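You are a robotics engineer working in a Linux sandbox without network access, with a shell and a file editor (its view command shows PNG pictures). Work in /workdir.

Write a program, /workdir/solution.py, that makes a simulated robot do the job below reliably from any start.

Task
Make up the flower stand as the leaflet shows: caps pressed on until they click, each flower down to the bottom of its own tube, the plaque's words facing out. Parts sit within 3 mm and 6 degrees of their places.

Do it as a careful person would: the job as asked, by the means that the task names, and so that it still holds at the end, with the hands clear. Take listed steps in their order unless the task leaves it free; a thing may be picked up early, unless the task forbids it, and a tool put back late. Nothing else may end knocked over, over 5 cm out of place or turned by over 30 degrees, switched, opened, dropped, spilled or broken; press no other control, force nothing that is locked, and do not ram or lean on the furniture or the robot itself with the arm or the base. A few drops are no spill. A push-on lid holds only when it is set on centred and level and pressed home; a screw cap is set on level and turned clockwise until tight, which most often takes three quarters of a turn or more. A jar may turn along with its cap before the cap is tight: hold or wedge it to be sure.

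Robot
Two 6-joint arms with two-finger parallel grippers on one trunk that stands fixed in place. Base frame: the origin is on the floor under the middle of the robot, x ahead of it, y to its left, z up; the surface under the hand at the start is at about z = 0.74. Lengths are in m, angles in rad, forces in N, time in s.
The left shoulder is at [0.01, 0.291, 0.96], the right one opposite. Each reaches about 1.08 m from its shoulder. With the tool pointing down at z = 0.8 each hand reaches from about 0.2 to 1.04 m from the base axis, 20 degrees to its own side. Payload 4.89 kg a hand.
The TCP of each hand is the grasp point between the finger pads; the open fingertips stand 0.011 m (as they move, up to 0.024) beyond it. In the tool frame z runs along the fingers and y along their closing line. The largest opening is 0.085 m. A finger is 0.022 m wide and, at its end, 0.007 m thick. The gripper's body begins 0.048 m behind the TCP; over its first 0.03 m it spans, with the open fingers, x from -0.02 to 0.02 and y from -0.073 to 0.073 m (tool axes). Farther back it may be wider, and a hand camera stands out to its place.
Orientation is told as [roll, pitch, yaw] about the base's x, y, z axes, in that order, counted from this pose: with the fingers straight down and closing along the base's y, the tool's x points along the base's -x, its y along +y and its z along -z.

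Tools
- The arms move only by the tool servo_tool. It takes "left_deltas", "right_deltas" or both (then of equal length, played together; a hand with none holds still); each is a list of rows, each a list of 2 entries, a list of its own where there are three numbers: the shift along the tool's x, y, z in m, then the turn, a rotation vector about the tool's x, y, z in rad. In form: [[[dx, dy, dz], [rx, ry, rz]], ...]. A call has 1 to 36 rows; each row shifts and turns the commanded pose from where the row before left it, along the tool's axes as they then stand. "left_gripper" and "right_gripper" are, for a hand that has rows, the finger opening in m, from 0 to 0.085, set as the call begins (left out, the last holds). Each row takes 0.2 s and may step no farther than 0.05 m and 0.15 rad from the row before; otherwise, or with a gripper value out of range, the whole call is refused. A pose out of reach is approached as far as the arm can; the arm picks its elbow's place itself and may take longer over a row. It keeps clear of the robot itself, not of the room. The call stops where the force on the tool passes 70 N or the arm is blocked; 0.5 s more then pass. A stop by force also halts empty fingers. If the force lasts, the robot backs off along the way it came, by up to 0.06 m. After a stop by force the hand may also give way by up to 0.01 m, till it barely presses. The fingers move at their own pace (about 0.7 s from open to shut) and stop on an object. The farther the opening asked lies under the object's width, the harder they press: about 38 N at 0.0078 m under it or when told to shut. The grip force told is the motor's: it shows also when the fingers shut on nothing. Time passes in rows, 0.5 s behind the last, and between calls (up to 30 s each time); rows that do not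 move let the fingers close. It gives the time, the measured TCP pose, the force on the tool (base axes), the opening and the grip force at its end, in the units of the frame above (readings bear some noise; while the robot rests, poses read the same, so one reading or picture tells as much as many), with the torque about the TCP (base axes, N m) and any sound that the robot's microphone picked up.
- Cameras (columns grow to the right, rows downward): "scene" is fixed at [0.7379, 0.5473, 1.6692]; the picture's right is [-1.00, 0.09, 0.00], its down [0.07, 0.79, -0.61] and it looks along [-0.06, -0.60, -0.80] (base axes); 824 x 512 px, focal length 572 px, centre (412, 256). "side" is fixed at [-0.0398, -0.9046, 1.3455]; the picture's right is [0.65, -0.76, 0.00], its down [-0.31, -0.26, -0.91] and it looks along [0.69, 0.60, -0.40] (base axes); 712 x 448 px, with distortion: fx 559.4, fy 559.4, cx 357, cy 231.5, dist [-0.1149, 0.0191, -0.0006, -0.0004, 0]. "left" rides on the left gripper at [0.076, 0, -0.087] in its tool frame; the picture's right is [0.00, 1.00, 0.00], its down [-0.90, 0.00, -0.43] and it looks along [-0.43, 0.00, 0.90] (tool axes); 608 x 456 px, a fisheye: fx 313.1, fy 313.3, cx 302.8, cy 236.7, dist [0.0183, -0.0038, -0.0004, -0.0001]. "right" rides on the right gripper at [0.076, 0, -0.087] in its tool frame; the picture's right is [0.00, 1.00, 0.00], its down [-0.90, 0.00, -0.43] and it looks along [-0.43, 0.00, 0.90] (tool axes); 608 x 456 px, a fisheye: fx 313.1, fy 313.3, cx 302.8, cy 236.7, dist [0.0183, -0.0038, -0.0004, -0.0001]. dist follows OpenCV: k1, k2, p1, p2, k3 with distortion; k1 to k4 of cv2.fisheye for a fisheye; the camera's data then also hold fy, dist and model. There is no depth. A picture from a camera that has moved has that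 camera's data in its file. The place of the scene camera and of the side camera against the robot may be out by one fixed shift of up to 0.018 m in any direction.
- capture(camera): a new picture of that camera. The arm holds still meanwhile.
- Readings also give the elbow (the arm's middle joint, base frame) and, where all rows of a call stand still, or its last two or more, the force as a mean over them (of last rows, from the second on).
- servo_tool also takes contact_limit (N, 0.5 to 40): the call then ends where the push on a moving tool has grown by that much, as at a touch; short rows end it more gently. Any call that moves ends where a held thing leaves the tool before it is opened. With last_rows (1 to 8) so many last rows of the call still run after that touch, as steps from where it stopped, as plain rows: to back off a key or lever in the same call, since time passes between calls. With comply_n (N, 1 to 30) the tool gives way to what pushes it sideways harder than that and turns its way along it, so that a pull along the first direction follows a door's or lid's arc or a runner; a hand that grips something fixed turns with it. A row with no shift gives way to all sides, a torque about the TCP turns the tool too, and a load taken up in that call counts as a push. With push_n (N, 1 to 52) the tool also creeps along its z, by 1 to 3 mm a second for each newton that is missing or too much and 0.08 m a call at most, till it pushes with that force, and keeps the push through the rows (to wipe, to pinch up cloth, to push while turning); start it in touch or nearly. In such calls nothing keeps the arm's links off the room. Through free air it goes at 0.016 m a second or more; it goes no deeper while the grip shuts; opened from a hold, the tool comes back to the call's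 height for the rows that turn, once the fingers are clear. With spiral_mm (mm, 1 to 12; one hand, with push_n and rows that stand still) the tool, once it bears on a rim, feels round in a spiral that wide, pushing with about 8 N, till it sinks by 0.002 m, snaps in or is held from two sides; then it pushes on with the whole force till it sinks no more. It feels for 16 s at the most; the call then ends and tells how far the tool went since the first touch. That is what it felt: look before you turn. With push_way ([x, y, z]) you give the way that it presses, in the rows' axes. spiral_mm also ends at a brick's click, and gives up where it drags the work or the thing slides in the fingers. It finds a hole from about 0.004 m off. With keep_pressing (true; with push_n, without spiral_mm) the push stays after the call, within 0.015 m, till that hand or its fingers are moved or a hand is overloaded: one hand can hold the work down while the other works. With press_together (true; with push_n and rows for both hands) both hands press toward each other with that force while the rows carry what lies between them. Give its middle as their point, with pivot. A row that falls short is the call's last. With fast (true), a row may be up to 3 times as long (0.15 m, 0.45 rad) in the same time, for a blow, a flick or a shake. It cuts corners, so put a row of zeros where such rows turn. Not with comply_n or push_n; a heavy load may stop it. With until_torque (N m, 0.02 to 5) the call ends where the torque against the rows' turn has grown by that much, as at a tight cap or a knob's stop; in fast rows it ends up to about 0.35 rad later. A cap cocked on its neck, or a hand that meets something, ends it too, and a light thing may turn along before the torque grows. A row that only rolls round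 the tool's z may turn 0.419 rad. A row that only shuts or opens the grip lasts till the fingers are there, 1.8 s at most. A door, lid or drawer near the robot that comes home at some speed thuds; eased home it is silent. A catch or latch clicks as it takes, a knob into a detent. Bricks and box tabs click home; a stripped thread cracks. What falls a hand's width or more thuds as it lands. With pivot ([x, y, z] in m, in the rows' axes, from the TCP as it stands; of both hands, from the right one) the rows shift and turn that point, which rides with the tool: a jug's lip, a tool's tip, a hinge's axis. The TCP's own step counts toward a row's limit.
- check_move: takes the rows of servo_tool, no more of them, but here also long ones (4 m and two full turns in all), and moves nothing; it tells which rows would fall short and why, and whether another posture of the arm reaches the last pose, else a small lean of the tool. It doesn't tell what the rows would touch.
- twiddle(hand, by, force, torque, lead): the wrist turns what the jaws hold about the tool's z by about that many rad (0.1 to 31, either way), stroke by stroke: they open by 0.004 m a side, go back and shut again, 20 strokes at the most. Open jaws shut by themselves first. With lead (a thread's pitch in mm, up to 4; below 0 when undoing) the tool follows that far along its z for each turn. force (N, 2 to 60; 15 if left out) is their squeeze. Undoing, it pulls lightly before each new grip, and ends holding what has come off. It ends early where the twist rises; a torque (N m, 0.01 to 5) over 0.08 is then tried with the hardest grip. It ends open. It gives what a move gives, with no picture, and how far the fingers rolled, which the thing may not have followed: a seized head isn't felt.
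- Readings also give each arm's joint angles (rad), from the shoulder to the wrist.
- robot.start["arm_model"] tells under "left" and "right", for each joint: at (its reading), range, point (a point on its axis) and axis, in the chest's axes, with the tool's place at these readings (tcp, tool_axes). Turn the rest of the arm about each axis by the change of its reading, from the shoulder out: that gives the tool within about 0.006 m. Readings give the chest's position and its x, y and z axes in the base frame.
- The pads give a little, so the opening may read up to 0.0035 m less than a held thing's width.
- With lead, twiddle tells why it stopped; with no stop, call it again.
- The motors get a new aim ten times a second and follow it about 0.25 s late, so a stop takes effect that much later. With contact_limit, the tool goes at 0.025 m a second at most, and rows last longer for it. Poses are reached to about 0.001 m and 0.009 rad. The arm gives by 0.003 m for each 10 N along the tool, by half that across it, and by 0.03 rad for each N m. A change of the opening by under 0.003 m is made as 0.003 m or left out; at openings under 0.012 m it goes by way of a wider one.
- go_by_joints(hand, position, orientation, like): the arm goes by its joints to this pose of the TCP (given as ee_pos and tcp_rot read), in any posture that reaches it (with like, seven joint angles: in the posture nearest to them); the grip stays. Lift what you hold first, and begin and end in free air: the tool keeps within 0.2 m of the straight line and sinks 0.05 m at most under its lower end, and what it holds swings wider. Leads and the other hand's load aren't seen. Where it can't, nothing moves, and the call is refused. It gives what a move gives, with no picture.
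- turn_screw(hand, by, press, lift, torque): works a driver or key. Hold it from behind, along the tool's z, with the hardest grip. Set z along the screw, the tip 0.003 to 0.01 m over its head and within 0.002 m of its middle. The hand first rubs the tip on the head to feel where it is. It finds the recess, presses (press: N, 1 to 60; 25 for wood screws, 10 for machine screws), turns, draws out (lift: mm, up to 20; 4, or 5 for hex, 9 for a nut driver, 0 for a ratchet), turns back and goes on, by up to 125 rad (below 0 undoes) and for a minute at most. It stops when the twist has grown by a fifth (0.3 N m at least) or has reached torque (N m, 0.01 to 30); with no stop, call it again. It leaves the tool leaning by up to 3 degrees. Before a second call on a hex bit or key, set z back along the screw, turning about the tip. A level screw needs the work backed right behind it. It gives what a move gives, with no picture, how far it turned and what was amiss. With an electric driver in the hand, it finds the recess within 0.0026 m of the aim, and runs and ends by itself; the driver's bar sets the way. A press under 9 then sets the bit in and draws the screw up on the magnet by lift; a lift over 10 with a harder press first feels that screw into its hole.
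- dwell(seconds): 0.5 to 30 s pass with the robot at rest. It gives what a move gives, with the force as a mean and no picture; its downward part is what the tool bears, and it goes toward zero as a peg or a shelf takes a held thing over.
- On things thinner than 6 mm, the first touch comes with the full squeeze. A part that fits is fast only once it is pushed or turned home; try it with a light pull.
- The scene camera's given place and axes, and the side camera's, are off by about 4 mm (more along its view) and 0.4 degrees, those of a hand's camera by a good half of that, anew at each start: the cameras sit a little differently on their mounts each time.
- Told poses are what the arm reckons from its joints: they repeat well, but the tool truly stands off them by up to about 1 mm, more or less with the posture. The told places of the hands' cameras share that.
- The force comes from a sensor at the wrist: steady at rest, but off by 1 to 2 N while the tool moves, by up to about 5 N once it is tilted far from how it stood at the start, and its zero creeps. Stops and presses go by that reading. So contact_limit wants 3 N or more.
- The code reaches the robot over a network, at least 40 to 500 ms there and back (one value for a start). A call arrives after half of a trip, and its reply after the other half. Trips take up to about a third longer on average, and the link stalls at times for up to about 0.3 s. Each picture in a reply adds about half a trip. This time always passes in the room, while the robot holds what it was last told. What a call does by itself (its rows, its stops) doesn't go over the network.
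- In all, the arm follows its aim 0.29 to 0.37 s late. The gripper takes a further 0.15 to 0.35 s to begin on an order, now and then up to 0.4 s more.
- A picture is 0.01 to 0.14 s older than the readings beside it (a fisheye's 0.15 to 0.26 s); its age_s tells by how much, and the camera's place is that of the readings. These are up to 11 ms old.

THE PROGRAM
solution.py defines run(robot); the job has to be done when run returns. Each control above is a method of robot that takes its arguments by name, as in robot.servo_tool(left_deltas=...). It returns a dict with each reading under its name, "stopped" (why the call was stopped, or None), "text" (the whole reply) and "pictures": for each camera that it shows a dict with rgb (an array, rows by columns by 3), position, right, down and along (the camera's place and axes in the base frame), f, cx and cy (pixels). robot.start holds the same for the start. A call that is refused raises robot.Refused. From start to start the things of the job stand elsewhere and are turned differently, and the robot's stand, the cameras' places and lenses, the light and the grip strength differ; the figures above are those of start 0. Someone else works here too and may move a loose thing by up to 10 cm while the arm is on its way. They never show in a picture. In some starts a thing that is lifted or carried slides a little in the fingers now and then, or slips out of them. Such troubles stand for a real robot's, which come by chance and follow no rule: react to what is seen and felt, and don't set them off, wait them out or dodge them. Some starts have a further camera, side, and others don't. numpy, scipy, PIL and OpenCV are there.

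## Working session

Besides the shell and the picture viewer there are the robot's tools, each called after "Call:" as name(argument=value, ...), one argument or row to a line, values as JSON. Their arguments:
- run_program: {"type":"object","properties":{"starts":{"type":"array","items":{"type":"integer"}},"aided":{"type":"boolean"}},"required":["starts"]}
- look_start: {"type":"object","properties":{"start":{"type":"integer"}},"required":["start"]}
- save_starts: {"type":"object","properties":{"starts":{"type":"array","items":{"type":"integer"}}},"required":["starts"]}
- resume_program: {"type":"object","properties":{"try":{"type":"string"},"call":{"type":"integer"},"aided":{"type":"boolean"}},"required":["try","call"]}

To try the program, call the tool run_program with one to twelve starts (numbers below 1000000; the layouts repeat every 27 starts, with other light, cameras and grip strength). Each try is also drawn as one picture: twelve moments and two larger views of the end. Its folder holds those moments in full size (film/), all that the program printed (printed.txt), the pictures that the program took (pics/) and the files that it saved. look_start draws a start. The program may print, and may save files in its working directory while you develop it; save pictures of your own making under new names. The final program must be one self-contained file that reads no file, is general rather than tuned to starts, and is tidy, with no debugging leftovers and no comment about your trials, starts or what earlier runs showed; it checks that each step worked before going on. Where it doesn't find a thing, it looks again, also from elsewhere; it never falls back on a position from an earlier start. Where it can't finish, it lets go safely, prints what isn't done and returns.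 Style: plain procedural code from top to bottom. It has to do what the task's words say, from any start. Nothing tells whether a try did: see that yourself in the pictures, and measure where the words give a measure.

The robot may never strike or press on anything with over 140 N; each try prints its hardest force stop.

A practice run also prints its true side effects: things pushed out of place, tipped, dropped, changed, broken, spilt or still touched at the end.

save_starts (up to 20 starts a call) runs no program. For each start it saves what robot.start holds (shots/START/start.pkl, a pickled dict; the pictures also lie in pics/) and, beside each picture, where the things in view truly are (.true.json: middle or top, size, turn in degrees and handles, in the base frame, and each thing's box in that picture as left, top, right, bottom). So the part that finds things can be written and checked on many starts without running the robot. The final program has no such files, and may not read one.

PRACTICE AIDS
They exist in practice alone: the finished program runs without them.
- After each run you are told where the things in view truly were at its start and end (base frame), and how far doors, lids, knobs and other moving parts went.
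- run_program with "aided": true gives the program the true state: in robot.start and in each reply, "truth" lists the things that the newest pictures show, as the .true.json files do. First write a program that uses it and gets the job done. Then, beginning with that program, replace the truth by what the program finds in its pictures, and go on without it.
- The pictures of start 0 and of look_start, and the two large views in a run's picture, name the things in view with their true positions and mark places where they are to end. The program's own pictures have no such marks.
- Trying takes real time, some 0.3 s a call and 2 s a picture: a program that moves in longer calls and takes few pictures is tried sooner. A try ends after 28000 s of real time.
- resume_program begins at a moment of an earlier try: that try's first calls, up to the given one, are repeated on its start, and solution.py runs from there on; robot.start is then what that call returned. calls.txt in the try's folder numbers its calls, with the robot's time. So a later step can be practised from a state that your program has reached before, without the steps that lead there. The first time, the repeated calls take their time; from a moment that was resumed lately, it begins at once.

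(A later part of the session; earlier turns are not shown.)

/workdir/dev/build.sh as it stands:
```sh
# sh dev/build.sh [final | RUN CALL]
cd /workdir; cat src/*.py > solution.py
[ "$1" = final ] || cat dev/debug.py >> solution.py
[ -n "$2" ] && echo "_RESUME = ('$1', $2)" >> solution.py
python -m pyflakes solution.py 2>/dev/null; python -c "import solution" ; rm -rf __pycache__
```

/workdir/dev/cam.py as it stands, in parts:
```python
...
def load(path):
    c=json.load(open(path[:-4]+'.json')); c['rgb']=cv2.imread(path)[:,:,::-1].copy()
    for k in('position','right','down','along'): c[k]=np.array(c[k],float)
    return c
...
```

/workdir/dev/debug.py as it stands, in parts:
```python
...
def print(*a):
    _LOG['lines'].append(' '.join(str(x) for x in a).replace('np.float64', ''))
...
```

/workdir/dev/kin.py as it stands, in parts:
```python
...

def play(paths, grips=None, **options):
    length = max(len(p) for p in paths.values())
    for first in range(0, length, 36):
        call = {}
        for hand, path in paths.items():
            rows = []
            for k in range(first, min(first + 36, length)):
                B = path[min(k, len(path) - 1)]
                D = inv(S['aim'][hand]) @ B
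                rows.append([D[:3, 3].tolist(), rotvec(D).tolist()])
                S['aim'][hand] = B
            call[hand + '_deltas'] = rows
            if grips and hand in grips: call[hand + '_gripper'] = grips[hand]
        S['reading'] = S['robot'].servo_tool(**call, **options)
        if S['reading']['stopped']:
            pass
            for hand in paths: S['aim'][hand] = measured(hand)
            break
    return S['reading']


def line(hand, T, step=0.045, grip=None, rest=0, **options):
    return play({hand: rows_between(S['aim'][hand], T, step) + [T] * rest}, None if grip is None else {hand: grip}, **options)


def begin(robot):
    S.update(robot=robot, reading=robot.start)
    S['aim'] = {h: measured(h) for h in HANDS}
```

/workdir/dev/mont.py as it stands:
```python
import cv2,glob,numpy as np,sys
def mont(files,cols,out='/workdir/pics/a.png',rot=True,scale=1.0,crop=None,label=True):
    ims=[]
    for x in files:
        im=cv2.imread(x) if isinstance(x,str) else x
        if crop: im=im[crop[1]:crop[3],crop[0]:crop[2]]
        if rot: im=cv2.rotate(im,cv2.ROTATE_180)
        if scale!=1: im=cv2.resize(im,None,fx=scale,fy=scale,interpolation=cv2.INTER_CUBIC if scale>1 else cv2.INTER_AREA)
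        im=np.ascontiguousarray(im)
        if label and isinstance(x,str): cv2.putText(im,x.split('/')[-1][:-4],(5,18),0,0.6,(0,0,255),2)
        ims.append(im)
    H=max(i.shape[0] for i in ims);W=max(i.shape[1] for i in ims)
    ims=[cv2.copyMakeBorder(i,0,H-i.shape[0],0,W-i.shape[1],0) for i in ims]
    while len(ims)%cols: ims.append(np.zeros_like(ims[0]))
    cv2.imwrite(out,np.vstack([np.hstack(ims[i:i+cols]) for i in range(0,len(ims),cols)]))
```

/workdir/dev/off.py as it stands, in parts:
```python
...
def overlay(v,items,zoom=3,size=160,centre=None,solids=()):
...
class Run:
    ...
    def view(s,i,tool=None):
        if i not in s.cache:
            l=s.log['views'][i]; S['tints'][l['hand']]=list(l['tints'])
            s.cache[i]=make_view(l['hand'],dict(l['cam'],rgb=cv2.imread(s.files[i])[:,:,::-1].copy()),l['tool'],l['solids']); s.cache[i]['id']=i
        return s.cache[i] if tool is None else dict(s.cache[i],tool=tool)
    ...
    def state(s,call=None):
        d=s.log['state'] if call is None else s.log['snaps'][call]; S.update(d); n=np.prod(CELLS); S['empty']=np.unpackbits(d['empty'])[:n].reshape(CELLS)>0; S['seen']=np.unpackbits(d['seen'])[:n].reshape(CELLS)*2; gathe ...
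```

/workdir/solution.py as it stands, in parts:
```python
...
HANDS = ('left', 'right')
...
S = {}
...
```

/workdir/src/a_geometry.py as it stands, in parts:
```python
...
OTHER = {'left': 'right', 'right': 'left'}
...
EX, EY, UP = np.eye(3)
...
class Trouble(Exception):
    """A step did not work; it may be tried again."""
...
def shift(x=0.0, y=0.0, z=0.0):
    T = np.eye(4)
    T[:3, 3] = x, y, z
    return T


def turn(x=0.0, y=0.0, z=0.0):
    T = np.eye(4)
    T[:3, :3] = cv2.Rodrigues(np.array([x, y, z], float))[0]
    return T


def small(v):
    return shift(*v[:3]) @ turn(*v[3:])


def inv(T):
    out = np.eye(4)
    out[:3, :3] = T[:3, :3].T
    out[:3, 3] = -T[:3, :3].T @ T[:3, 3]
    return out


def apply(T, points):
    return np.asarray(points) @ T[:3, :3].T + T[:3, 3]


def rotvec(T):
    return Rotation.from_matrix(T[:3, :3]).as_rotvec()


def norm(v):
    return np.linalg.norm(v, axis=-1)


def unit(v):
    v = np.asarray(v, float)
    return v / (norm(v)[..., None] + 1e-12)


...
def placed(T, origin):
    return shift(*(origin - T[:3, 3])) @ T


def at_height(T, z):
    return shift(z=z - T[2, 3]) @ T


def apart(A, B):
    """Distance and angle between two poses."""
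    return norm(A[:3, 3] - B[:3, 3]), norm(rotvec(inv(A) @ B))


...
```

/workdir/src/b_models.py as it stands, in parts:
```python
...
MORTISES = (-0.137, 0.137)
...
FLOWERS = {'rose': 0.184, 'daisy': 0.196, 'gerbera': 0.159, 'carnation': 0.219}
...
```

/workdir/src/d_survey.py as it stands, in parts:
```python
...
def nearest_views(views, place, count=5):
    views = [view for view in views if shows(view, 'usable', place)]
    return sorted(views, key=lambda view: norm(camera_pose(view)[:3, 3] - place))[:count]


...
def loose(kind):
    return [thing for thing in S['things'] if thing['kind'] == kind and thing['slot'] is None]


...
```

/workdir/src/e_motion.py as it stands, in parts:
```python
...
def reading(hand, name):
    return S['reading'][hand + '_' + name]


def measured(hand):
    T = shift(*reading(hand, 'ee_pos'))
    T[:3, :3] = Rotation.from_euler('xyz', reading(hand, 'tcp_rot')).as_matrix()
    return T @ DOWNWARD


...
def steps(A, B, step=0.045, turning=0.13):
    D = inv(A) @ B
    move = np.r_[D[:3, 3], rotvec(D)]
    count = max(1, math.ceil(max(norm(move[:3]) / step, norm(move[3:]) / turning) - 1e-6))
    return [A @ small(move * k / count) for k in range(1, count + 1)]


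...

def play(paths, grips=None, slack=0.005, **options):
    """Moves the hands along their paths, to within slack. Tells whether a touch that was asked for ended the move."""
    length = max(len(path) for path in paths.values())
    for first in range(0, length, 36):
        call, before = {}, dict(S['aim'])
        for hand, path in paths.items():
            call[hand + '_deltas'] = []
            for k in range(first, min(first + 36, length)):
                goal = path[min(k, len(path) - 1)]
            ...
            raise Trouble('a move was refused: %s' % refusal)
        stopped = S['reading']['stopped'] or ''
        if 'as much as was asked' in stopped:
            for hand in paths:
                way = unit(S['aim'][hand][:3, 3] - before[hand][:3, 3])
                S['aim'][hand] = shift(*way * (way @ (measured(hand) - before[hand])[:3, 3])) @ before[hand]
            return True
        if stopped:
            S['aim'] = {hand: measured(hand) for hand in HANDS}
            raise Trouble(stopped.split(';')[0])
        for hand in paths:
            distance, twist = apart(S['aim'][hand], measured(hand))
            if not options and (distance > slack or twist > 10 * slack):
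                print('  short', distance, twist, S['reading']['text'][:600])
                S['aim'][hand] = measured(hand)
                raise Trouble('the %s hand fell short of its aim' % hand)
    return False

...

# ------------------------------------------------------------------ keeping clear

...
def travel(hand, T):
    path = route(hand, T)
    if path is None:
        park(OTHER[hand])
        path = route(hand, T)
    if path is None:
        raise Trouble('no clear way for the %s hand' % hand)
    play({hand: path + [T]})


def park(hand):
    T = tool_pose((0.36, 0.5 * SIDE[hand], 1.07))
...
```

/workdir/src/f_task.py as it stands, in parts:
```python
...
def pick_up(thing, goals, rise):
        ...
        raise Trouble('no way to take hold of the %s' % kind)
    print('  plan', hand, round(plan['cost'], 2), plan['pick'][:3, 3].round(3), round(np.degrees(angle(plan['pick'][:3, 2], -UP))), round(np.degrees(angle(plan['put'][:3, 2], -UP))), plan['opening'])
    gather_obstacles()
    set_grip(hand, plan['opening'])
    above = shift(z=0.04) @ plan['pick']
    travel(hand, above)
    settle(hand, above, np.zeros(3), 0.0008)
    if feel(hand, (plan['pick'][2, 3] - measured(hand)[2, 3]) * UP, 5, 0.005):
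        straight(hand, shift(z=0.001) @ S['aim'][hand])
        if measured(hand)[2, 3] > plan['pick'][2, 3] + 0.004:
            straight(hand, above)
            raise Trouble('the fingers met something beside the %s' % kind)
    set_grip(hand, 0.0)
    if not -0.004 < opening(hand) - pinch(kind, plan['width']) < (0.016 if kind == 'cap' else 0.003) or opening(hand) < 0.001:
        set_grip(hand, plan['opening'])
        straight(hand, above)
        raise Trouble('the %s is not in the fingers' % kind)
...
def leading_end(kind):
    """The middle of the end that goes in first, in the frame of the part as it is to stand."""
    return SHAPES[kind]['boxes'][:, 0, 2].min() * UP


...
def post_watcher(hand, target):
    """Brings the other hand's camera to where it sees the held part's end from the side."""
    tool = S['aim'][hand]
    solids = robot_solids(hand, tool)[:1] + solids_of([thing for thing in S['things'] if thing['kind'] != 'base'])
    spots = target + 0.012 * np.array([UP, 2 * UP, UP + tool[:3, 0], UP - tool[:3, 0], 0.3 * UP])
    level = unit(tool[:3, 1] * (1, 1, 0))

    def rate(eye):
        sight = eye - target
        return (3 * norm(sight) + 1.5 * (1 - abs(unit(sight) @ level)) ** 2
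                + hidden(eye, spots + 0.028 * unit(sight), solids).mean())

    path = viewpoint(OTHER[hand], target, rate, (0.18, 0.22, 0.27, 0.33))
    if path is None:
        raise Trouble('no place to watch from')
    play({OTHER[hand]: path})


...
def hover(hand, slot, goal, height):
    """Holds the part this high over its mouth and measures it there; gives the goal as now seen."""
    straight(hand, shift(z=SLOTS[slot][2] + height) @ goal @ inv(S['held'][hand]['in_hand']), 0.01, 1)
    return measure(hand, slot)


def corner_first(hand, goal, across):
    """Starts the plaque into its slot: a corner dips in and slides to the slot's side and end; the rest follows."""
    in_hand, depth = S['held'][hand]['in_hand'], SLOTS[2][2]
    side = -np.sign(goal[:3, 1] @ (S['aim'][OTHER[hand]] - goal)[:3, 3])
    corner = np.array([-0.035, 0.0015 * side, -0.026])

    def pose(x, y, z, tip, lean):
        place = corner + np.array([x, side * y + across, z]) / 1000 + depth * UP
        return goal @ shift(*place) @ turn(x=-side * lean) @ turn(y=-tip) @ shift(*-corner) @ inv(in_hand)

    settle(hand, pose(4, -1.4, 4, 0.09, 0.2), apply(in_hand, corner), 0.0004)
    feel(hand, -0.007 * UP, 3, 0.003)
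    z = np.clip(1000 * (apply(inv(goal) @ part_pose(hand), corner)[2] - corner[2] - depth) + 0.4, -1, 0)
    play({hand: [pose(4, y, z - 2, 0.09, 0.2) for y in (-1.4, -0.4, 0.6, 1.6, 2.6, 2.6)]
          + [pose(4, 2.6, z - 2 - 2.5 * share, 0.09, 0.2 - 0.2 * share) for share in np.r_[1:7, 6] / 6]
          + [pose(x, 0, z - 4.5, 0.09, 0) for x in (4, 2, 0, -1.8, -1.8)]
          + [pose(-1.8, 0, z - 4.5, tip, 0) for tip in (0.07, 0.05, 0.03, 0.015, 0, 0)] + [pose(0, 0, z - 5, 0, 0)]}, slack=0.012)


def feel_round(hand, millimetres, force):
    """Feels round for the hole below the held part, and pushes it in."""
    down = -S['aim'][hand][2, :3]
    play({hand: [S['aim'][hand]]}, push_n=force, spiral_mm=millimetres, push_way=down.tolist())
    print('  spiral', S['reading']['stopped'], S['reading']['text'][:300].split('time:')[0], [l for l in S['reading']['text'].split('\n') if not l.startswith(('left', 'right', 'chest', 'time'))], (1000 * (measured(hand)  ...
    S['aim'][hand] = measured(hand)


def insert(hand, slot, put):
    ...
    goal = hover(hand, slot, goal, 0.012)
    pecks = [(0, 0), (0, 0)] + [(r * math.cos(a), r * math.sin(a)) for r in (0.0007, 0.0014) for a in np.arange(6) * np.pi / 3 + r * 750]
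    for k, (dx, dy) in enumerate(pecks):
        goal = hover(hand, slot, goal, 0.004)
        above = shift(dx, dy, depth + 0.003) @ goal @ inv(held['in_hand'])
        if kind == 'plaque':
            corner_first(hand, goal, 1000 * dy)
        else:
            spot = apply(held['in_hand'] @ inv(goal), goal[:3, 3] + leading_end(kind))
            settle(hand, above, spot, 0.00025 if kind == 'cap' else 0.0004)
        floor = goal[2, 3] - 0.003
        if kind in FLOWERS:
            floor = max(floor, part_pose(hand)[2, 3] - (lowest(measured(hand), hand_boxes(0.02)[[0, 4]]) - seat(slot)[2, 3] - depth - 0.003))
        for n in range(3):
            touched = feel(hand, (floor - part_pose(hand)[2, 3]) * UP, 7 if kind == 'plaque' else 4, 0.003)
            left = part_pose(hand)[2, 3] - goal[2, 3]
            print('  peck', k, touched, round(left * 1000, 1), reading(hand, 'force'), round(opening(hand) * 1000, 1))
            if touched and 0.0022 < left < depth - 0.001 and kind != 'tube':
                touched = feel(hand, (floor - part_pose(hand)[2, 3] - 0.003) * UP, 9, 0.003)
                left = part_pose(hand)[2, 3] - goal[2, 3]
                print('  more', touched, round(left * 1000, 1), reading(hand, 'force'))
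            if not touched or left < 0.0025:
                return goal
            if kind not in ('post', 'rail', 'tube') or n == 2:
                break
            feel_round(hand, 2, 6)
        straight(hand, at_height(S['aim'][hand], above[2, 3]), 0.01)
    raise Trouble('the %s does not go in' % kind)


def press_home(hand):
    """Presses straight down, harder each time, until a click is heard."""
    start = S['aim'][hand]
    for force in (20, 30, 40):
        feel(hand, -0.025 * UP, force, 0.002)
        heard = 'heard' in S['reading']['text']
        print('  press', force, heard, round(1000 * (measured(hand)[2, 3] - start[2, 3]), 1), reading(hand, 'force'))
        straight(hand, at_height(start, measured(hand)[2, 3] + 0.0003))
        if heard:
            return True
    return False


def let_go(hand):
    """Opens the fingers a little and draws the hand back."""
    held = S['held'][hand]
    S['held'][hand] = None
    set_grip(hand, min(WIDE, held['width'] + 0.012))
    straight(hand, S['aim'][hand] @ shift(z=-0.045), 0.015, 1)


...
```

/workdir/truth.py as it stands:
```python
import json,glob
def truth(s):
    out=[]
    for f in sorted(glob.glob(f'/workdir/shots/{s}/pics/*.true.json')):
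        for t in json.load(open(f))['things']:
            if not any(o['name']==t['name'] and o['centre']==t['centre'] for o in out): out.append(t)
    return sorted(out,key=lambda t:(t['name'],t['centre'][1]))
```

Call:
run_program(
  starts=[2,3,1,4],
)

```text
start 2: the program ran to its end; ended at 452 s after 233 calls; force stops 0; side effects: ts tube1 is still touched; picture: runs/018_start2/film.png
truly, at the start (base frame, m): slate stand base middle [0.607, 0.053, 0.752], turned -92.0 degrees; stand post middle [0.502, 0.438, 0.78], turned -102.0 degrees; stand post middle [0.569, 0.26, 0.78], turned -161.0 degrees; top rail middle [0.471, -0.04, 0.746], turned 86.0 degrees; water tube middle [0.739, 0.38, 0.805], turned -84.0 degrees; short rose middle [0.485, -0.211, 0.752], turned -73.0 degrees; water tube middle [0.744, 0.321, 0.805], turned -84.0 degrees; short daisy middle [0.861, -0.454, 0.754], turned -169.0 degrees; water tube middle [0.75, 0.261, 0.805], turned -84.0 degrees; short gerbera middle [0.547, -0.412, 0.755], turned 141.0 degrees; water tube middle [0.756, 0.201, 0.805], turned -84.0 degrees; short carnation middle [0.759, -0.07, 0.754], turned -151.0 degrees; gift plaque middle [0.616, -0.211, 0.772], turned -103.0 degrees; tube cap middle [0.469, 0.362, 0.747], turned -115.0 degrees; tube cap middle [0.51, 0.213, 0.747], turned -31.0 degrees; tube cap middle [0.829, 0.43, 0.747], turned 90.0 degrees
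truly, at the end (base frame, m): slate stand base middle [0.607, 0.053, 0.752], turned -92.0 degrees; stand post middle [0.62, 0.19, 0.79], turned -91.0 degrees; stand post middle [0.611, -0.084, 0.79], turned 88.0 degrees; top rail middle [0.615, 0.053, 0.822], turned 88.0 degrees; water tube middle [0.739, 0.38, 0.805], turned -84.0 degrees; short rose middle [0.485, -0.211, 0.752], turned -73.0 degrees; water tube middle [0.615, 0.022, 0.806], turned -71.0 degrees; short daisy middle [0.861, -0.454, 0.754], turned -169.0 degrees; water tube middle [0.616, 0.083, 0.805], turned -73.0 degrees; short gerbera middle [0.547, -0.412, 0.755], turned 141.0 degrees; water tube middle [0.618, 0.146, 0.805], turned -73.0 degrees; short carnation middle [0.759, -0.07, 0.754], turned -151.0 degrees; gift plaque middle [0.577, 0.054, 0.774], turned -91.0 degrees; tube cap middle [0.469, 0.362, 0.747], turned -115.0 degrees; tube cap middle [0.51, 0.213, 0.747], turned -31.0 degrees; tube cap middle [0.829, 0.43, 0.747], turned 90.0 degrees
placed 6 cpu 34 | TROUBLE stopped in row 1 (left hand): it sank and bears again, or is held from two sides

start 3: the program ran to its end; ended at 101 s after 47 calls; force stops 0; side effects: none; picture: runs/018_start3/film.png
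truly, at the start (base frame, m): slate stand base middle [0.61, -0.057, 0.752], turned -91.0 degrees; stand post middle [0.9, 0.21, 0.78], turned 128.0 degrees; stand post middle [0.461, 0.308, 0.78], turned -32.0 degrees; top rail middle [0.428, -0.222, 0.746], turned 72.0 degrees; water tube middle [0.746, 0.319, 0.805], turned -96.0 degrees; short rose middle [0.578, -0.464, 0.752], turned -100.0 degrees; water tube middle [0.74, 0.259, 0.805], turned -96.0 degrees; short daisy middle [0.858, -0.438, 0.754], turned 2.0 degrees; water tube middle [0.734, 0.199, 0.805], turned -96.0 degrees; short gerbera middle [0.806, -0.381, 0.755], turned 77.0 degrees; water tube middle [0.728, 0.14, 0.805], turned -96.0 degrees; short carnation middle [0.757, -0.163, 0.755], turned 143.0 degrees; gift plaque middle [0.549, -0.336, 0.772], turned -100.0 degrees; tube cap middle [0.773, -0.048, 0.747], turned 85.0 degrees; tube cap middle [0.695, -0.083, 0.747], turned 59.0 degrees; tube cap middle [0.489, -0.011, 0.747], turned -1.0 degrees
truly, at the end (base frame, m): slate stand base middle [0.61, -0.057, 0.752], turned -91.0 degrees; stand post middle [0.9, 0.21, 0.78], turned 128.0 degrees; stand post middle [0.547, 0.1, 0.761], turned -11.0 degrees; top rail middle [0.428, -0.222, 0.746], turned 72.0 degrees; water tube middle [0.746, 0.319, 0.805], turned -96.0 degrees; short rose middle [0.578, -0.464, 0.752], turned -100.0 degrees; water tube middle [0.74, 0.259, 0.805], turned -96.0 degrees; short daisy middle [0.858, -0.438, 0.754], turned 2.0 degrees; water tube middle [0.734, 0.199, 0.805], turned -96.0 degrees; short gerbera middle [0.806, -0.381, 0.755], turned 77.0 degrees; water tube middle [0.728, 0.14, 0.805], turned -96.0 degrees; short carnation middle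 [0.757, -0.163, 0.755], turned 143.0 degrees; gift plaque middle [0.549, -0.336, 0.772], turned -100.0 degrees; tube cap middle [0.773, -0.048, 0.747], turned 85.0 degrees; tube cap middle [0.695, -0.083, 0.747], turned 59.0 degrees; tube cap middle [0.489, -0.011, 0.747], turned -1.0 degrees
placed 0 cpu 18 | TROUBLE stopped in row 12 (right hand): the held thing left the tool

start 1: the program ran to its end; ended at 452 s after 234 calls; force stops 0; side effects: ts tube2 is still touched; picture: runs/018_start1/film.png
truly, at the start (base frame, m): slate stand base middle [0.62, -0.053, 0.752], turned -87.0 degrees; stand post middle [0.693, 0.451, 0.78], turned -114.0 degrees; stand post middle [0.351, 0.169, 0.78], turned 3.0 degrees; top rail middle [0.509, 0.01, 0.746], turned -96.0 degrees; water tube middle [0.744, 0.383, 0.805], turned -87.0 degrees; short rose middle [0.469, -0.274, 0.752], turned 167.0 degrees; water tube middle [0.747, 0.323, 0.805], turned -87.0 degrees; short daisy middle [0.849, -0.434, 0.754], turned 180.0 degrees; water tube middle [0.751, 0.263, 0.805], turned -87.0 degrees; short gerbera middle [0.682, -0.548, 0.755], turned -24.0 degrees; water tube middle [0.754, 0.204, 0.805], turned -87.0 degrees; short carnation middle [0.617, -0.471, 0.754], turned 177.0 degrees; gift plaque middle [0.595, -0.29, 0.772], turned -83.0 degrees; tube cap middle [0.664, 0.36, 0.747], turned 157.0 degrees; tube cap middle [0.526, 0.214, 0.747], turned -156.0 degrees; tube cap middle [0.429, 0.064, 0.747], turned 3.0 degrees
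truly, at the end (base frame, m): slate stand base middle [0.62, -0.053, 0.752], turned -87.0 degrees; stand post middle [0.62, 0.084, 0.79], turned -87.0 degrees; stand post middle [0.635, -0.189, 0.79], turned -87.0 degrees; top rail middle [0.627, -0.053, 0.822], turned -87.0 degrees; water tube middle [0.626, -0.022, 0.805], turned -159.0 degrees; short rose middle [0.469, -0.274, 0.752], turned 167.0 degrees; water tube middle [0.747, 0.323, 0.805], turned -87.0 degrees; short daisy middle [0.849, -0.434, 0.754], turned 180.0 degrees; water tube middle [0.629, -0.084, 0.806], turned -84.0 degrees; short gerbera middle [0.682, -0.548, 0.755], turned -24.0 degrees; water tube middle [0.622, 0.04, 0.805], turned -84.0 degrees; short carnation middle [0.617, -0.471, 0.754], turned 177.0 degrees; gift plaque middle [0.59, -0.054, 0.774], turned -86.0 degrees; tube cap middle [0.664, 0.36, 0.747], turned 157.0 degrees; tube cap middle [0.526, 0.214, 0.747], turned -156.0 degrees; tube cap middle [0.429, 0.064, 0.747], turned 3.0 degrees
placed 6 cpu 34 | TROUBLE stopped in row 1 (left hand): it sank and bears again, or is held from two sides

start 4: the program ran to its end; ended at 126 s after 63 calls; force stops 0; side effects: ts post1 is still touched; picture: runs/018_start4/film.png
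truly, at the start (base frame, m): slate stand base middle [0.759, 0.016, 0.752], turned -89.0 degrees; stand post middle [0.908, 0.166, 0.78], turned 176.0 degrees; stand post middle [0.545, 0.169, 0.78], turned -86.0 degrees; top rail middle [0.651, -0.088, 0.746], turned 98.0 degrees; water tube middle [0.903, 0.445, 0.805], turned -90.0 degrees; short rose middle [0.883, -0.099, 0.752], turned 43.0 degrees; water tube middle [0.903, 0.385, 0.805], turned -90.0 degrees; short daisy middle [0.91, -0.461, 0.754], turned 144.0 degrees; water tube middle [0.902, 0.325, 0.805], turned -90.0 degrees; short gerbera middle [0.743, -0.448, 0.755], turned 148.0 degrees; water tube middle [0.902, 0.265, 0.805], turned -90.0 degrees; short carnation middle [1.02, -0.338, 0.754], turned -162.0 degrees; gift plaque middle [0.747, -0.258, 0.772], turned -76.0 degrees; tube cap middle [0.6, 0.114, 0.747], turned 16.0 degrees; tube cap middle [0.644, 0.174, 0.747], turned -90.0 degrees; tube cap middle [0.975, 0.3, 0.747], turned 23.0 degrees
truly, at the end (base frame, m): slate stand base middle [0.759, 0.016, 0.752], turned -89.0 degrees; stand post middle [0.908, 0.166, 0.78], turned 176.0 degrees; stand post middle [0.766, 0.154, 0.79], turned -89.0 degrees; top rail middle [0.651, -0.088, 0.746], turned 98.0 degrees; water tube middle [0.903, 0.445, 0.805], turned -90.0 degrees; short rose middle [0.883, -0.099, 0.752], turned 43.0 degrees; water tube middle [0.903, 0.385, 0.805], turned -90.0 degrees; short daisy middle [0.91, -0.461, 0.754], turned 144.0 degrees; water tube middle [0.902, 0.325, 0.805], turned -90.0 degrees; short gerbera middle [0.743, -0.448, 0.755], turned 148.0 degrees; water tube middle [0.902, 0.265, 0.805], turned -90.0 degrees; short carnation middle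 [1.02, -0.338, 0.754], turned -162.0 degrees; gift plaque middle [0.747, -0.258, 0.772], turned -76.0 degrees; tube cap middle [0.6, 0.114, 0.747], turned 16.0 degrees; tube cap middle [0.644, 0.174, 0.747], turned -90.0 degrees; tube cap middle [0.975, 0.3, 0.747], turned 23.0 degrees
placed 0 cpu 20 | TROUBLE stopped in row 1 (left hand): it sank and bears again, or is held from two sides
```

```bash
cd /workdir; python - <<'E'
p='src/e_motion.py'; s=open(p).read()
s=s.replace("""            S['aim'] = {hand: measured(hand) for hand in HANDS}
            raise""","""            if 'spiral_mm' in options and 'left the tool' not in stopped:
                return True
            S['aim'] = {hand: measured(hand) for hand in HANDS}
            raise""")
open(p,'w').write(s)
E
grep FILL runs/018_start[12]/log.txt | tail -12; tail -3 runs/018_start1/log.txt;  sh dev/build.sh 018_start2 $(grep FILL runs/018_start2/log.txt | tail -1 | awk '{print $6}'); tail -1 solution.py
```

```text
runs/018_start1/log.txt:14 FILL 2 plaque call 91 t 178
runs/018_start1/log.txt:21 FILL 3 rail call 121 t 237
runs/018_start1/log.txt:28 FILL 4 tube call 149 t 287
runs/018_start1/log.txt:37 FILL 5 tube call 180 t 343
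runs/018_start1/log.txt:46 FILL 6 tube call 209 t 397
runs/018_start2/log.txt:0 FILL 0 post call 34 t 68
runs/018_start2/log.txt:7 FILL 1 post call 61 t 121
runs/018_start2/log.txt:14 FILL 2 plaque call 89 t 171
runs/018_start2/log.txt:21 FILL 3 rail call 120 t 231
runs/018_start2/log.txt:28 FILL 4 tube call 148 t 279
runs/018_start2/log.txt:37 FILL 5 tube call 176 t 332
runs/018_start2/log.txt:46 FILL 6 tube call 205 t 386
52   measure [((0.7), [1.4, 1.1]), ((0.94), [0.5, 0.9])] 0.77 [ 0.1  0.3 -0.9] [-18.2   2.7   0. ]
53   peck 0 True 10.4 [0.3, -0.3, 0.3] 25.2
54 TROUBLE stopped in row 1 (left hand): it sank and bears again, or is held from two sides
_RESUME = ('018_start2', 205)
```

Call:
resume_program(
  try="018_start2",
  call=205,
)

```text
start 2: the program ran to its end; ended at 497 s after 43 calls; force stops 0; side effects: none; picture: runs/019_start2/film.png
truly, at the start (base frame, m): slate stand base middle [0.607, 0.053, 0.752], turned -92.0 degrees; stand post middle [0.502, 0.438, 0.78], turned -102.0 degrees; stand post middle [0.569, 0.26, 0.78], turned -161.0 degrees; top rail middle [0.471, -0.04, 0.746], turned 86.0 degrees; water tube middle [0.739, 0.38, 0.805], turned -84.0 degrees; short rose middle [0.485, -0.211, 0.752], turned -73.0 degrees; water tube middle [0.744, 0.321, 0.805], turned -84.0 degrees; short daisy middle [0.861, -0.454, 0.754], turned -169.0 degrees; water tube middle [0.75, 0.261, 0.805], turned -84.0 degrees; short gerbera middle [0.547, -0.412, 0.755], turned 141.0 degrees; water tube middle [0.756, 0.201, 0.805], turned -84.0 degrees; short carnation middle [0.759, -0.07, 0.754], turned -151.0 degrees; gift plaque middle [0.616, -0.211, 0.772], turned -103.0 degrees; tube cap middle [0.469, 0.362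, 0.747], turned -115.0 degrees; tube cap middle [0.51, 0.213, 0.747], turned -31.0 degrees; tube cap middle [0.829, 0.43, 0.747], turned 90.0 degrees
truly, at the end (base frame, m): slate stand base middle [0.607, 0.053, 0.752], turned -92.0 degrees; stand post middle [0.619, 0.19, 0.79], turned -92.0 degrees; stand post middle [0.61, -0.084, 0.79], turned 88.0 degrees; top rail middle [0.615, 0.053, 0.822], turned 88.0 degrees; water tube middle [0.739, 0.38, 0.805], turned -84.0 degrees; short rose middle [0.485, -0.211, 0.752], turned -73.0 degrees; water tube middle [0.613, 0.022, 0.805], turned -70.0 degrees; short daisy middle [0.861, -0.454, 0.754], turned -169.0 degrees; water tube middle [0.616, 0.084, 0.805], turned -72.0 degrees; short gerbera middle [0.547, -0.412, 0.755], turned 141.0 degrees; water tube middle [0.618, 0.146, 0.805], turned -71.0 degrees; short carnation middle [0.759, -0.07, 0.754], turned -151.0 degrees; gift plaque middle [0.577, 0.055, 0.774], turned -91.0 degrees; tube cap middle [0.469, 0.362, 0.747], turned -115.0 degrees; tube cap middle [0.51, 0.213, 0.747], turned -31.0 degrees; tube cap middle [0.829, 0.43, 0.747], turned 90.0 degrees
placed 7 cpu 4 | TROUBLE the left hand fell short of its aim
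```

```bash
cd /workdir; cat $(ls -d runs/* | tail -1)/log.txt | cut -c1-330 | tr -d ',()' 
```

```text
0 FILL 6 tube call 205 t 386
1   look tube 0.75 [ 1.4 12.1]
2   plan left 0.02 [0.744 0.321 0.863] 2 0 0.049
3   mate 0.86 [ 0.   0.1 17. ]
4   measure [0.83 [0.9 1.1] 0.97 [0.2 1.3]] 0.85 [-0.1  0.2 -0.4] [20.4 -6.  -0. ]
5   mate 0.87 [-0.   0.1 17. ]
6   measure [0.89 [1.1 0.9] 0.96 [0.4 1.3]] 0.86 [-0.1 -0.6  0.1] [ 3.3 -1.5 -0. ]
7   peck 0 True 74.9 [0.5 0.0 1.5] 25.3
8   spiral None  ['the left tool went since the first touch: [-0.0016 -0.0009 0.0]'] [-1.8 -4.3 -0. ]
9   peck 0 True 75.0 [0.6 1.2 1.4] 25.3
10   spiral None  ['the left tool went since the first touch: [-0.0004 0.0005 0.0]'] [-1.   0.2  0.1]
11   peck 0 True 75.1 [1.0 0.1 1.5] 25.3
12   mate 0.89 [-0.4 -0.4 16.9]
13   measure [0.88 [0.9 0.8] 0.95 [0.3 1.4]] 0.71 [-1.1  0.7  0.6] [-0.9 28.7 -0. ]
14   peck 1 True 0.7 [0.5 -0.1 1.5] 25.3
15   seated 0.7 [-0.4  0.6  0.3] 0.5
16 FILL 7 tube call 245 t 486
17   short 0.008585095413410541 0.021478555016762307 time: 497.0
left_ee_pos: [0.7144 0.4419 0.9351]
left_tcp_rot: [0.028 -0.002 0.281]
left_force: [0.2 -0.6 0.6]
left_moment: [0.07 0.03 0.01]
left_gripper_width: 0.0848
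left_gripper_force: 0.0
left_joint angles: [-0.229 0.454 0.0 1.55 2.005 1.599 0.051]
left_elbow: [0.243 0.4561 1.3421]
right_ee_pos: [0.3616 -0.5003 1.068]
right_tcp_rot: [0.003 0.002 0.002]
right_force: [-0.3 0.2 -0.2]
right_moment: [-0.04 -0.03 -0.01]
right_gripper_width: 0.06
right_gripper_force: 0.1
right_joint angles: [-0.705 -0.515 0.0 2.136 1.618 1.569 -0.707]
right_elbow: [-0.095 -0.2791 1.
18 TROUBLE the left hand fell short of its aim
```

```bash
cd /workdir; python - <<'E'
exec(open('/workdir/dev/off.py').read())
R=Run('019_start2'); print([l for l in R.log['state']['reading']['text'].split('\n') if not l.startswith(('left_','right_','chest'))]); print(R.log['state']['reading'].keys()); print(open(R.run+'/calls.txt').read()[-150:])
R.state(245); print(S['aim']['left'][:3,3]); print([ (t['kind'],t['T'][:3,3].round(3)) for t in loose('tube')])
E
grep -n "short\|fell" -r runs/00[0-9]*/printed.txt | cut -c1-260 | grep -v "short rose" | head -5
```

```text
['time: 497.0', "left joints allow a turn about the tool's z of: [2.967, -2.967]"]
dict_keys(['stopped', 'text', 'time', 'left_ee_pos', 'left_tcp_rot', 'left_force', 'left_moment', 'left_gripper_width', 'left_gripper_force', 'left_joint angles', 'left_elbow', 'right_ee_pos', 'right_tcp_rot', 'right_force', 'right_moment', 'right_gripper_width', 'right_gripper_force', 'right_joint angles', 'right_elbow', "left joints allow a turn about the tool's z of", 'chest position', 'chest axes'])
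84.7 s servo_tool
243 486.4 s servo_tool
244 486.7 s capture
245 487.2 s capture
246 492.0 s servo_tool
247 493.7 s servo_tool
248 497.0 s servo_tool

[0.61 0.02 0.91]
[('tube', array([0.74, 0.38, 0.81]))]
runs/006_start0/printed.txt:46:{'stopped': None, 'text': 'left hand would fall short: row 1 (row 1: joint 3 at its end (1 is at the shoulder); short by 0.21 m and 0.0 rad; no clear posture reaches the last pose from here)', 'left hand would fall short': 'row 1
runs/008_start1/printed.txt:4:short [ 0.00015209 -0.00089269  0.14863506] [ 7.33265338e-06 -2.99999403e-03 -4.88843192e-03]
runs/008_start1/printed.txt:9:short [-0.00052289  0.00148009  0.0046039 ] [ 0.00399399 -0.00400599  0.00299199]
runs/008_start1/printed.txt:20:short [ 0.0012024   0.00122487 -0.00389152] [ 6.99999767e-03  7.00000000e-06 -1.99999183e-03]
runs/008_start1/printed.txt:21:short [-0.00042111  0.00028722  0.00249803] [-0.00400343 -0.00199312  0.00344044]
```

```bash
cd /workdir; python - <<'E'
p='src/e_motion.py'; s=open(p).read()
a=s.index("def play("); b=s.index("# ------------------------------------------------------------------ keeping clear")
s=s[:a]+'''def play(paths, grips=None, **options):
    """Moves the hands along their paths. Tells whether a touch that was asked for ended the move."""
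    length = max(len(path) for path in paths.values())
    for first in range(0, length, 36):
        call, before = {}, dict(S['aim'])
        for hand, path in paths.items():
            call[hand + '_deltas'] = []
            for k in range(first, min(first + 36, length)):
                goal = path[min(k, len(path) - 1)]
                D = inv(S['aim'][hand]) @ goal
                call[hand + '_deltas'].append([D[:3, 3].tolist(), rotvec(D).tolist()])
                S['aim'][hand] = goal
            if grips and hand in grips:
                call[hand + '_gripper'] = float(grips[hand])
        try:
            S['reading'] = S['robot'].servo_tool(**call, **options)
        except S['robot'].Refused as refusal:
            S['aim'] = before
            raise Trouble('a move was refused: %s' % refusal)
        stopped = S['reading']['stopped'] or ''
        if 'as much as was asked' in stopped:
            for hand in paths:
                way = unit(S['aim'][hand][:3, 3] - before[hand][:3, 3])
                S['aim'][hand] = shift(*way * (way @ (measured(hand) - before[hand])[:3, 3])) @ before[hand]
            return True
        if 'spiral_mm' in options and 'left the tool' not in stopped:
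            S['aim'].update({hand: placed(before[hand], measured(hand)[:3, 3]) for hand in paths})
        elif stopped:
            S['aim'].update({hand: measured(hand) for hand in paths})
            raise Trouble(stopped.split(';')[0])
    return False


def move(hand, path):
    """Follows a path through free air, and makes up for what the hand misses its end by."""
    goal = path[-1]
    for _ in range(3):
        play({hand: path + [goal]})
        distance, twist = apart(goal, measured(hand))
        if distance < 0.002 and twist < 0.013:
            return
        print('  short', round(distance * 1000, 1), round(twist * 1000), reading(hand, 'force'))
        if norm(reading(hand, 'force')) > 9:
            raise Trouble('the %s hand met something' % hand)
        S['aim'][hand] = measured(hand)
        path = steps(S['aim'][hand], goal, 0.02)
    if distance > 0.005 or twist > 0.04:
        raise Trouble('the %s hand fell short of its aim' % hand)


def straight(hand, T, step=0.045):
    move(hand, steps(S['aim'][hand], T, step))


def feel(hand, way, limit, step=0.004):
    """Moves by the vector way until the push has grown by limit; tells whether it did."""
    return play({hand: steps(S['aim'][hand], shift(*way) @ S['aim'][hand], step)}, contact_limit=limit)


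def set_grip(hand, width):
    play({hand: [S['aim'][hand]]}, {hand: width})


def settle(hand, T, spots, tolerance):
    """Goes to T, and again until the tool's points spots are within tolerance of their places sideways."""
    path = steps(S['aim'][hand], T, 0.02)
    for _ in range(8):
        play({hand: path + [T]})
        miss = norm((apply(T, spots) - apply(measured(hand), spots))[..., :2]).max()
        if miss < tolerance:
            return
        D = inv(T) @ measured(hand)
        S['aim'][hand] = T @ small(np.r_[D[:3, 3], rotvec(D)] * (0.25 if miss < 0.0008 else 0.8))
        path = [shift(0.002, 0.002, 0.002) @ T @ turn(0.013, 0.013, 0.013), T]


'''+s[b:]
s=s.replace("    play({hand: path + [T]})\n\n\ndef park","    move(hand, path + [T])\n\n\ndef park").replace("        play({hand: path + [T]})\n\n\n# ------------------------------------------------------------------ looking","        move(hand, path)\n\n\n# ------------------------------------------------------------------ looking")
s=s.replace("    move(hand, path + [T])\n\n\ndef park","    move(hand, path or [T])\n\n\ndef park")
open(p,'w').write(s)
p='src/f_task.py'; s=open(p).read()
s=s.replace("play({OTHER[hand]: path})","move(OTHER[hand], path)").replace(", 0.01, 1)",", 0.01)").replace(", 0.015, 1)",", 0.015)").replace(", slack=0.012)",")")
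s=s.replace("""(1000 * (measured(hand) - S['aim'][hand])[:3, 3]).round(1))
    S['aim'][hand] = measured(hand)""","""reading(hand, 'force'))""")
s=s.replace("""            spot = apply(held['in_hand'] @ inv(goal), goal[:3, 3] + leading_end(kind))
            settle(hand, above, spot, 0.00025 if kind == 'cap' else 0.0004)""","""            spots = goal[:3, 3] + leading_end(kind) + {'tube': [0 * UP, 0.06 * UP], 'rail': np.outer(MORTISES, goal[:3, 0])}.get(kind, 0 * UP)
            settle(hand, above, apply(held['in_hand'] @ inv(goal), spots), 0.0006 if kind == 'rail' else 0.0003)""")
s=s.replace("if kind not in ('post', 'rail', 'tube') or n == 2:","if kind not in ('post', 'rail', 'tube') or n == 2 or left > 0.03:")
s=s.replace("        straight(hand, at_height(S['aim'][hand], above[2, 3]), 0.01)","        play({hand: steps(S['aim'][hand], at_height(S['aim'][hand], above[2, 3]), 0.01)})")
s=s.replace("        straight(hand, at_height(start, measured(hand)[2, 3] + 0.0003))","        play({hand: [at_height(start, measured(hand)[2, 3] + 0.0003)]})")
s=s.replace("        straight(hand, shift(z=0.001) @ S['aim'][hand])","        play({hand: [shift(z=0.001) @ S['aim'][hand]]})")
open(p,'w').write(s)
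E
sh dev/build.sh 018_start2 205
```

```text
(no output)
```

Call:
resume_program(
  try="018_start2",
  call=205,
)

```text
start 2: the program ran to its end; ended at 755 s after 206 calls; force stops 0; side effects: none; picture: runs/020_start2/film.png
truly, at the start (base frame, m): slate stand base middle [0.607, 0.053, 0.752], turned -92.0 degrees; stand post middle [0.502, 0.438, 0.78], turned -102.0 degrees; stand post middle [0.569, 0.26, 0.78], turned -161.0 degrees; top rail middle [0.471, -0.04, 0.746], turned 86.0 degrees; water tube middle [0.739, 0.38, 0.805], turned -84.0 degrees; short rose middle [0.485, -0.211, 0.752], turned -73.0 degrees; water tube middle [0.744, 0.321, 0.805], turned -84.0 degrees; short daisy middle [0.861, -0.454, 0.754], turned -169.0 degrees; water tube middle [0.75, 0.261, 0.805], turned -84.0 degrees; short gerbera middle [0.547, -0.412, 0.755], turned 141.0 degrees; water tube middle [0.756, 0.201, 0.805], turned -84.0 degrees; short carnation middle [0.759, -0.07, 0.754], turned -151.0 degrees; gift plaque middle [0.616, -0.211, 0.772], turned -103.0 degrees; tube cap middle [0.469, 0.362, 0.747], turned -115.0 degrees; tube cap middle [0.51, 0.213, 0.747], turned -31.0 degrees; tube cap middle [0.829, 0.43, 0.747], turned 90.0 degrees
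truly, at the end (base frame, m): slate stand base middle [0.607, 0.053, 0.752], turned -92.0 degrees; stand post middle [0.62, 0.19, 0.79], turned -91.0 degrees; stand post middle [0.611, -0.084, 0.79], turned 88.0 degrees; top rail middle [0.616, 0.053, 0.822], turned 88.0 degrees; water tube middle [0.612, -0.039, 0.806], turned -133.0 degrees; short rose middle [0.485, -0.211, 0.752], turned -73.0 degrees; water tube middle [0.615, 0.023, 0.805], turned -71.0 degrees; short daisy middle [0.861, -0.454, 0.754], turned -169.0 degrees; water tube middle [0.616, 0.085, 0.806], turned -73.0 degrees; short gerbera middle [0.547, -0.412, 0.755], turned 141.0 degrees; water tube middle [0.618, 0.145, 0.806], turned -73.0 degrees; short carnation middle [0.759, -0.07, 0.754], turned -151.0 degrees; gift plaque middle [0.577, 0.055, 0.774], turned -91.0 degrees; tube cap middle [0.612, -0.04, 0.861], turned 180.0 degrees; tube cap middle [0.618, 0.145, 0.861], turned -29.0 degrees; tube cap middle [0.617, 0.085, 0.861], turned 41.0 degrees
placed 12 cpu 21 | TROUBLE no way to take hold of the gerbera
```

```bash
cd /workdir; cat $(ls -d runs/* | tail -1)/log.txt | cut -c1-230 | tr -d ',()' 
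```

```text
0 FILL 6 tube call 205 t 386
1   short 4.4 3 [-0.1 -0.1 0.3]
2   look tube 0.77 [ 1.9 10.6]
3   plan left 0.02 [0.744 0.32  0.863] 2 0 0.049
4   short 2.0 2 [0.4 -0.4 -1.3]
5   mate 0.86 [ 0.   0.1 17. ]
6   measure [0.88 [1.2 0.8] 0.95 [0.2 0.8]] 0.81 [-0.3  0.1  0.2] [17.7 -8.4 -0. ]
7   mate 0.86 [ 0.   0.2 16.9]
8   measure [0.88 [1.2 1.0] 0.95 [0.2 0.8]] 0.77 [-0.4  0.2 -0.6] [7.  5.8 0. ]
9   peck 0 True 10.7 [0.2 0.9 0.9] 25.3
10   spiral stopped in row 1 left hand: it sank and bears again or is held from two sides; the commanded pose is now the measured one  ['the left tool went since the first touch: [-0.0012 -0.0014 -0.011]' 'stopped in row 1 
11   peck 0 True -0.3 [-0.2 0.1 1.0] 25.3
12   seated 0.72 [ 0.9 -0.6  0.2] 0.7
13 FILL 7 tube call 242 t 455
14   short 3.5 13 [0.1 -0.4 0.3]
15   look tube 0.67 [ 0.9 14.4]
16   plan left 0.01 [0.737 0.38  0.864] 2 0 0.049
17   mate 0.81 [-0.4  0.1 16.9]
18   measure [0.74 [1.5 0.9] 0.94 [0.4 0.8]] 0.78 [-0.1 -1.5 -0.7] [-23.  12.  -0.]
19   mate 0.81 [-0.4  0.1 16.9]
20   measure [0.75 [1.2 1.0] 0.94 [0.4 0.7]] 0.81 [ 0.6 -0.1  0.5] [  5.1 -10.6  -0. ]
21   peck 0 True 75.8 [1.0 -0.2 0.9] 24.8
22   mate 0.8 [-0.5  0.1 16.9]
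23   measure [0.75 [1.1 0.9] 0.94 [0.4 0.7]] 0.71 [-0.7  0.4 -0.9] [-1.4 19.2 -0. ]
24   peck 1 True 10.8 [0.7 0.2 0.8] 24.8
25   spiral stopped in row 1 left hand: it sank and bears again or is held from two sides; the commanded pose is now the measured one  ['the left tool went since the first touch: [-0.0019 0.0002 -0.0109]' 'stopped in row 1 
26   peck 1 True 0.0 [0.8 -0.3 1.3] 24.8
27   seated 0.7 [ 0.6 -0.1  0.1] 0.5
28 FILL 8 cap call 281 t 524
29   short 2.7 10 [0.4 -0.4 0.6]
30   short 2.0 9 [-0.7 -0.3 -0.3]
31   look cap 0.93 [ 1. 13.]
32   plan right 0.04 [0.509 0.212 0.767] 0 0 0.055
33   mate 0.66 [-0.6 -0.4  2.7]
34   measure [0.9 [0.4 1.5] 0.89 [0.5 0.7]] 0.81 [-0.2  0.5 -0.4] [ 3.1 -9.8 -0. ]
35   mate 0.6 [-0.3 -0.3  3. ]
36   measure [0.9 [0.4 1.1] 0.87 [0.5 0.1]] 0.85 [-0.  -0.1  0. ] [-3.  -7.5 -0. ]
37   peck 0 True 1.7 [-0.6 -0.1 1.2] 30.1
38   press 20 True -1.4 [-0.2 -0.3 1.2]
39   seated 0.94 [-0.6 -0.7  0.4] 0.3
40 FILL 9 cap call 317 t 585
41   short 2.7 4 [0.2 0.0 0.8]
42   look cap 0.88 [0.3 3.6]
43   plan left 0.06 [0.828 0.43  0.767] 1 0 0.055
44   mate 0.72 [ 0.1 -0.6  1.8]
45   measure [0.96 [0.8 1.1] 0.93 [0.4 0.8]] 0.78 [ 0.4 -0.2 -0.2] [-2.7  2.7 -0. ]
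46   mate 0.7 [ 0.2 -0.6  1.6]
47   measure [0.92 [0.9 1.5] 0.95 [0.4 0.9]] 0.79 [-0.3 -0.2  0.9] [-16.1  -0.7  -0. ]
48   peck 0 True 2.6 [0.9 -0.1 1.4] 30.1
49   more True 2.5 [0.7 0.2 2.8]
50   press 20 True -1.7 [0.3 -0.2 2.6]
51   seated 0.92 [ 0.  -0.5  0.5] 0.4
52 FILL 10 cap call 348 t 642
53   short 2.6 7 [-0.3 0.6 0.0]
54   look cap 0.85 [1.6 3.4]
55   plan left 0.06 [0.701 0.456 0.766] 1 0 0.055
56   mate 0.6 [ 0.9 -0.4  2.3]
57   measure [0.76 [0.5 0.2] 0.95 [0.3 0.5]] 0.78 [ 0.8 -0.5  0.5] [ -4.8 -10.5  -0. ]
58   mate 0.49 [ 0.9 -0.4  2.4]
59   measure [0.76 [0.5 0.2] 0.96 [0.3 0.5]] 0.78 [-0.   0.1  0.6] [-2.4  1.2  0. ]
60   peck 0 True 2.0 [0.4 0.4 1.3] 30.4
61   press 20 False -0.2 [0.3 0.2 3.3]
62   press 30 True -5.6 [1.1 -0.7 2.9]
63   seated 0.9 [0.7 0.9 0.1] 0.2
64 FILL 11 cap call 382 t 703
65   look cap 0.9 [ 0.7 15.6]
66   plan left 0.1 [0.468 0.362 0.767] 1 0 0.055
67   mate 0.66 [ 0.8 -0.1  2.1]
68   measure [0.95 [0.5 0.2] 0.97 [0.2 0.7]] 0.82 [ 0.7 -0.1  0.1] [-6.8 -5.8  0. ]
69   mate 0.64 [ 0.8 -0.   2.1]
70   measure [0.95 [0.7 0.5] 0.96 [0.2 0.5]] 0.84 [0.1 0.1 0.5] [-0.5  2.6  0. ]
71   peck 0 True 1.9 [0.7 0.1 1.4] 31.7
72   press 20 True -1.3 [0.8 0.1 2.7]
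73   seated 0.94 [-0.   0.4  0.6] 0.4
74 FILL 12 gerbera call 411 t 754
75 TROUBLE no way to take hold of the gerbera
```

```bash
cd /workdir
cat > /tmp/v.py <<'E'
exec(open('/workdir/dev/off.py').read())
R=Run('018_start2'); R.state(34)
V=[R.view(i) for i in range(18)]
ims=[]
for k in FLOWERS:
    T=loose(k)[0]['T']; print(k,T[:3,3],T[:3,2])
    c=apply(T,(0,0,FLOWERS[k]*0.62))
    for v in nearest_views(V,c,2):
        ims.append(overlay(v,[(k,T)],2,190,c))
cv2.imwrite('pics/a.png',np.vstack([np.hstack(ims[0::2]),np.hstack(ims[1::2])]))
E
python /tmp/v.py; python - <<'E'
import json
d=json.load(open('/workdir/shots/2/pics/000_scene.true.json'))
for t in (d if isinstance(d,list) else d['things']):
    if 'short' in str(t)[:60]: print(t)
E
```

```text
rose [ 0.57 -0.18  0.74] [-0.94 -0.32  0.12]
daisy [ 0.88 -0.55  0.74] [-0.17  0.98  0.11]
gerbera [ 0.62 -0.42  0.74] [-0.98  0.11  0.17]
carnation [ 0.8  -0.17  0.74] [-0.38  0.92  0.11]
{'name': 'short rose', 'centre': [0.485, -0.211, 0.752], 'size': [0.047, 0.045, 0.184], 'yaw': -73.0, 'tilt': 83, 'foot_top_z': [0.715, 0.79], 'box': [438, 180, 505, 200]}
{'name': 'short daisy', 'centre': [0.861, -0.454, 0.754], 'size': [0.054, 0.05, 0.196], 'yaw': -169.0, 'tilt': 84, 'foot_top_z': [0.714, 0.795], 'box': [392, 65, 428, 103]}
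{'name': 'short gerbera', 'centre': [0.547, -0.412, 0.755], 'size': [0.055, 0.055, 0.159], 'yaw': 141.0, 'tilt': 81, 'foot_top_z': [0.712, 0.798], 'box': [470, 122, 519, 152]}
{'name': 'short carnation', 'centre': [0.759, -0.07, 0.754], 'size': [0.051, 0.051, 0.219], 'yaw': -151.0, 'tilt': 84, 'foot_top_z': [0.706, 0.802], 'box': [340, 146, 372, 202]}
```

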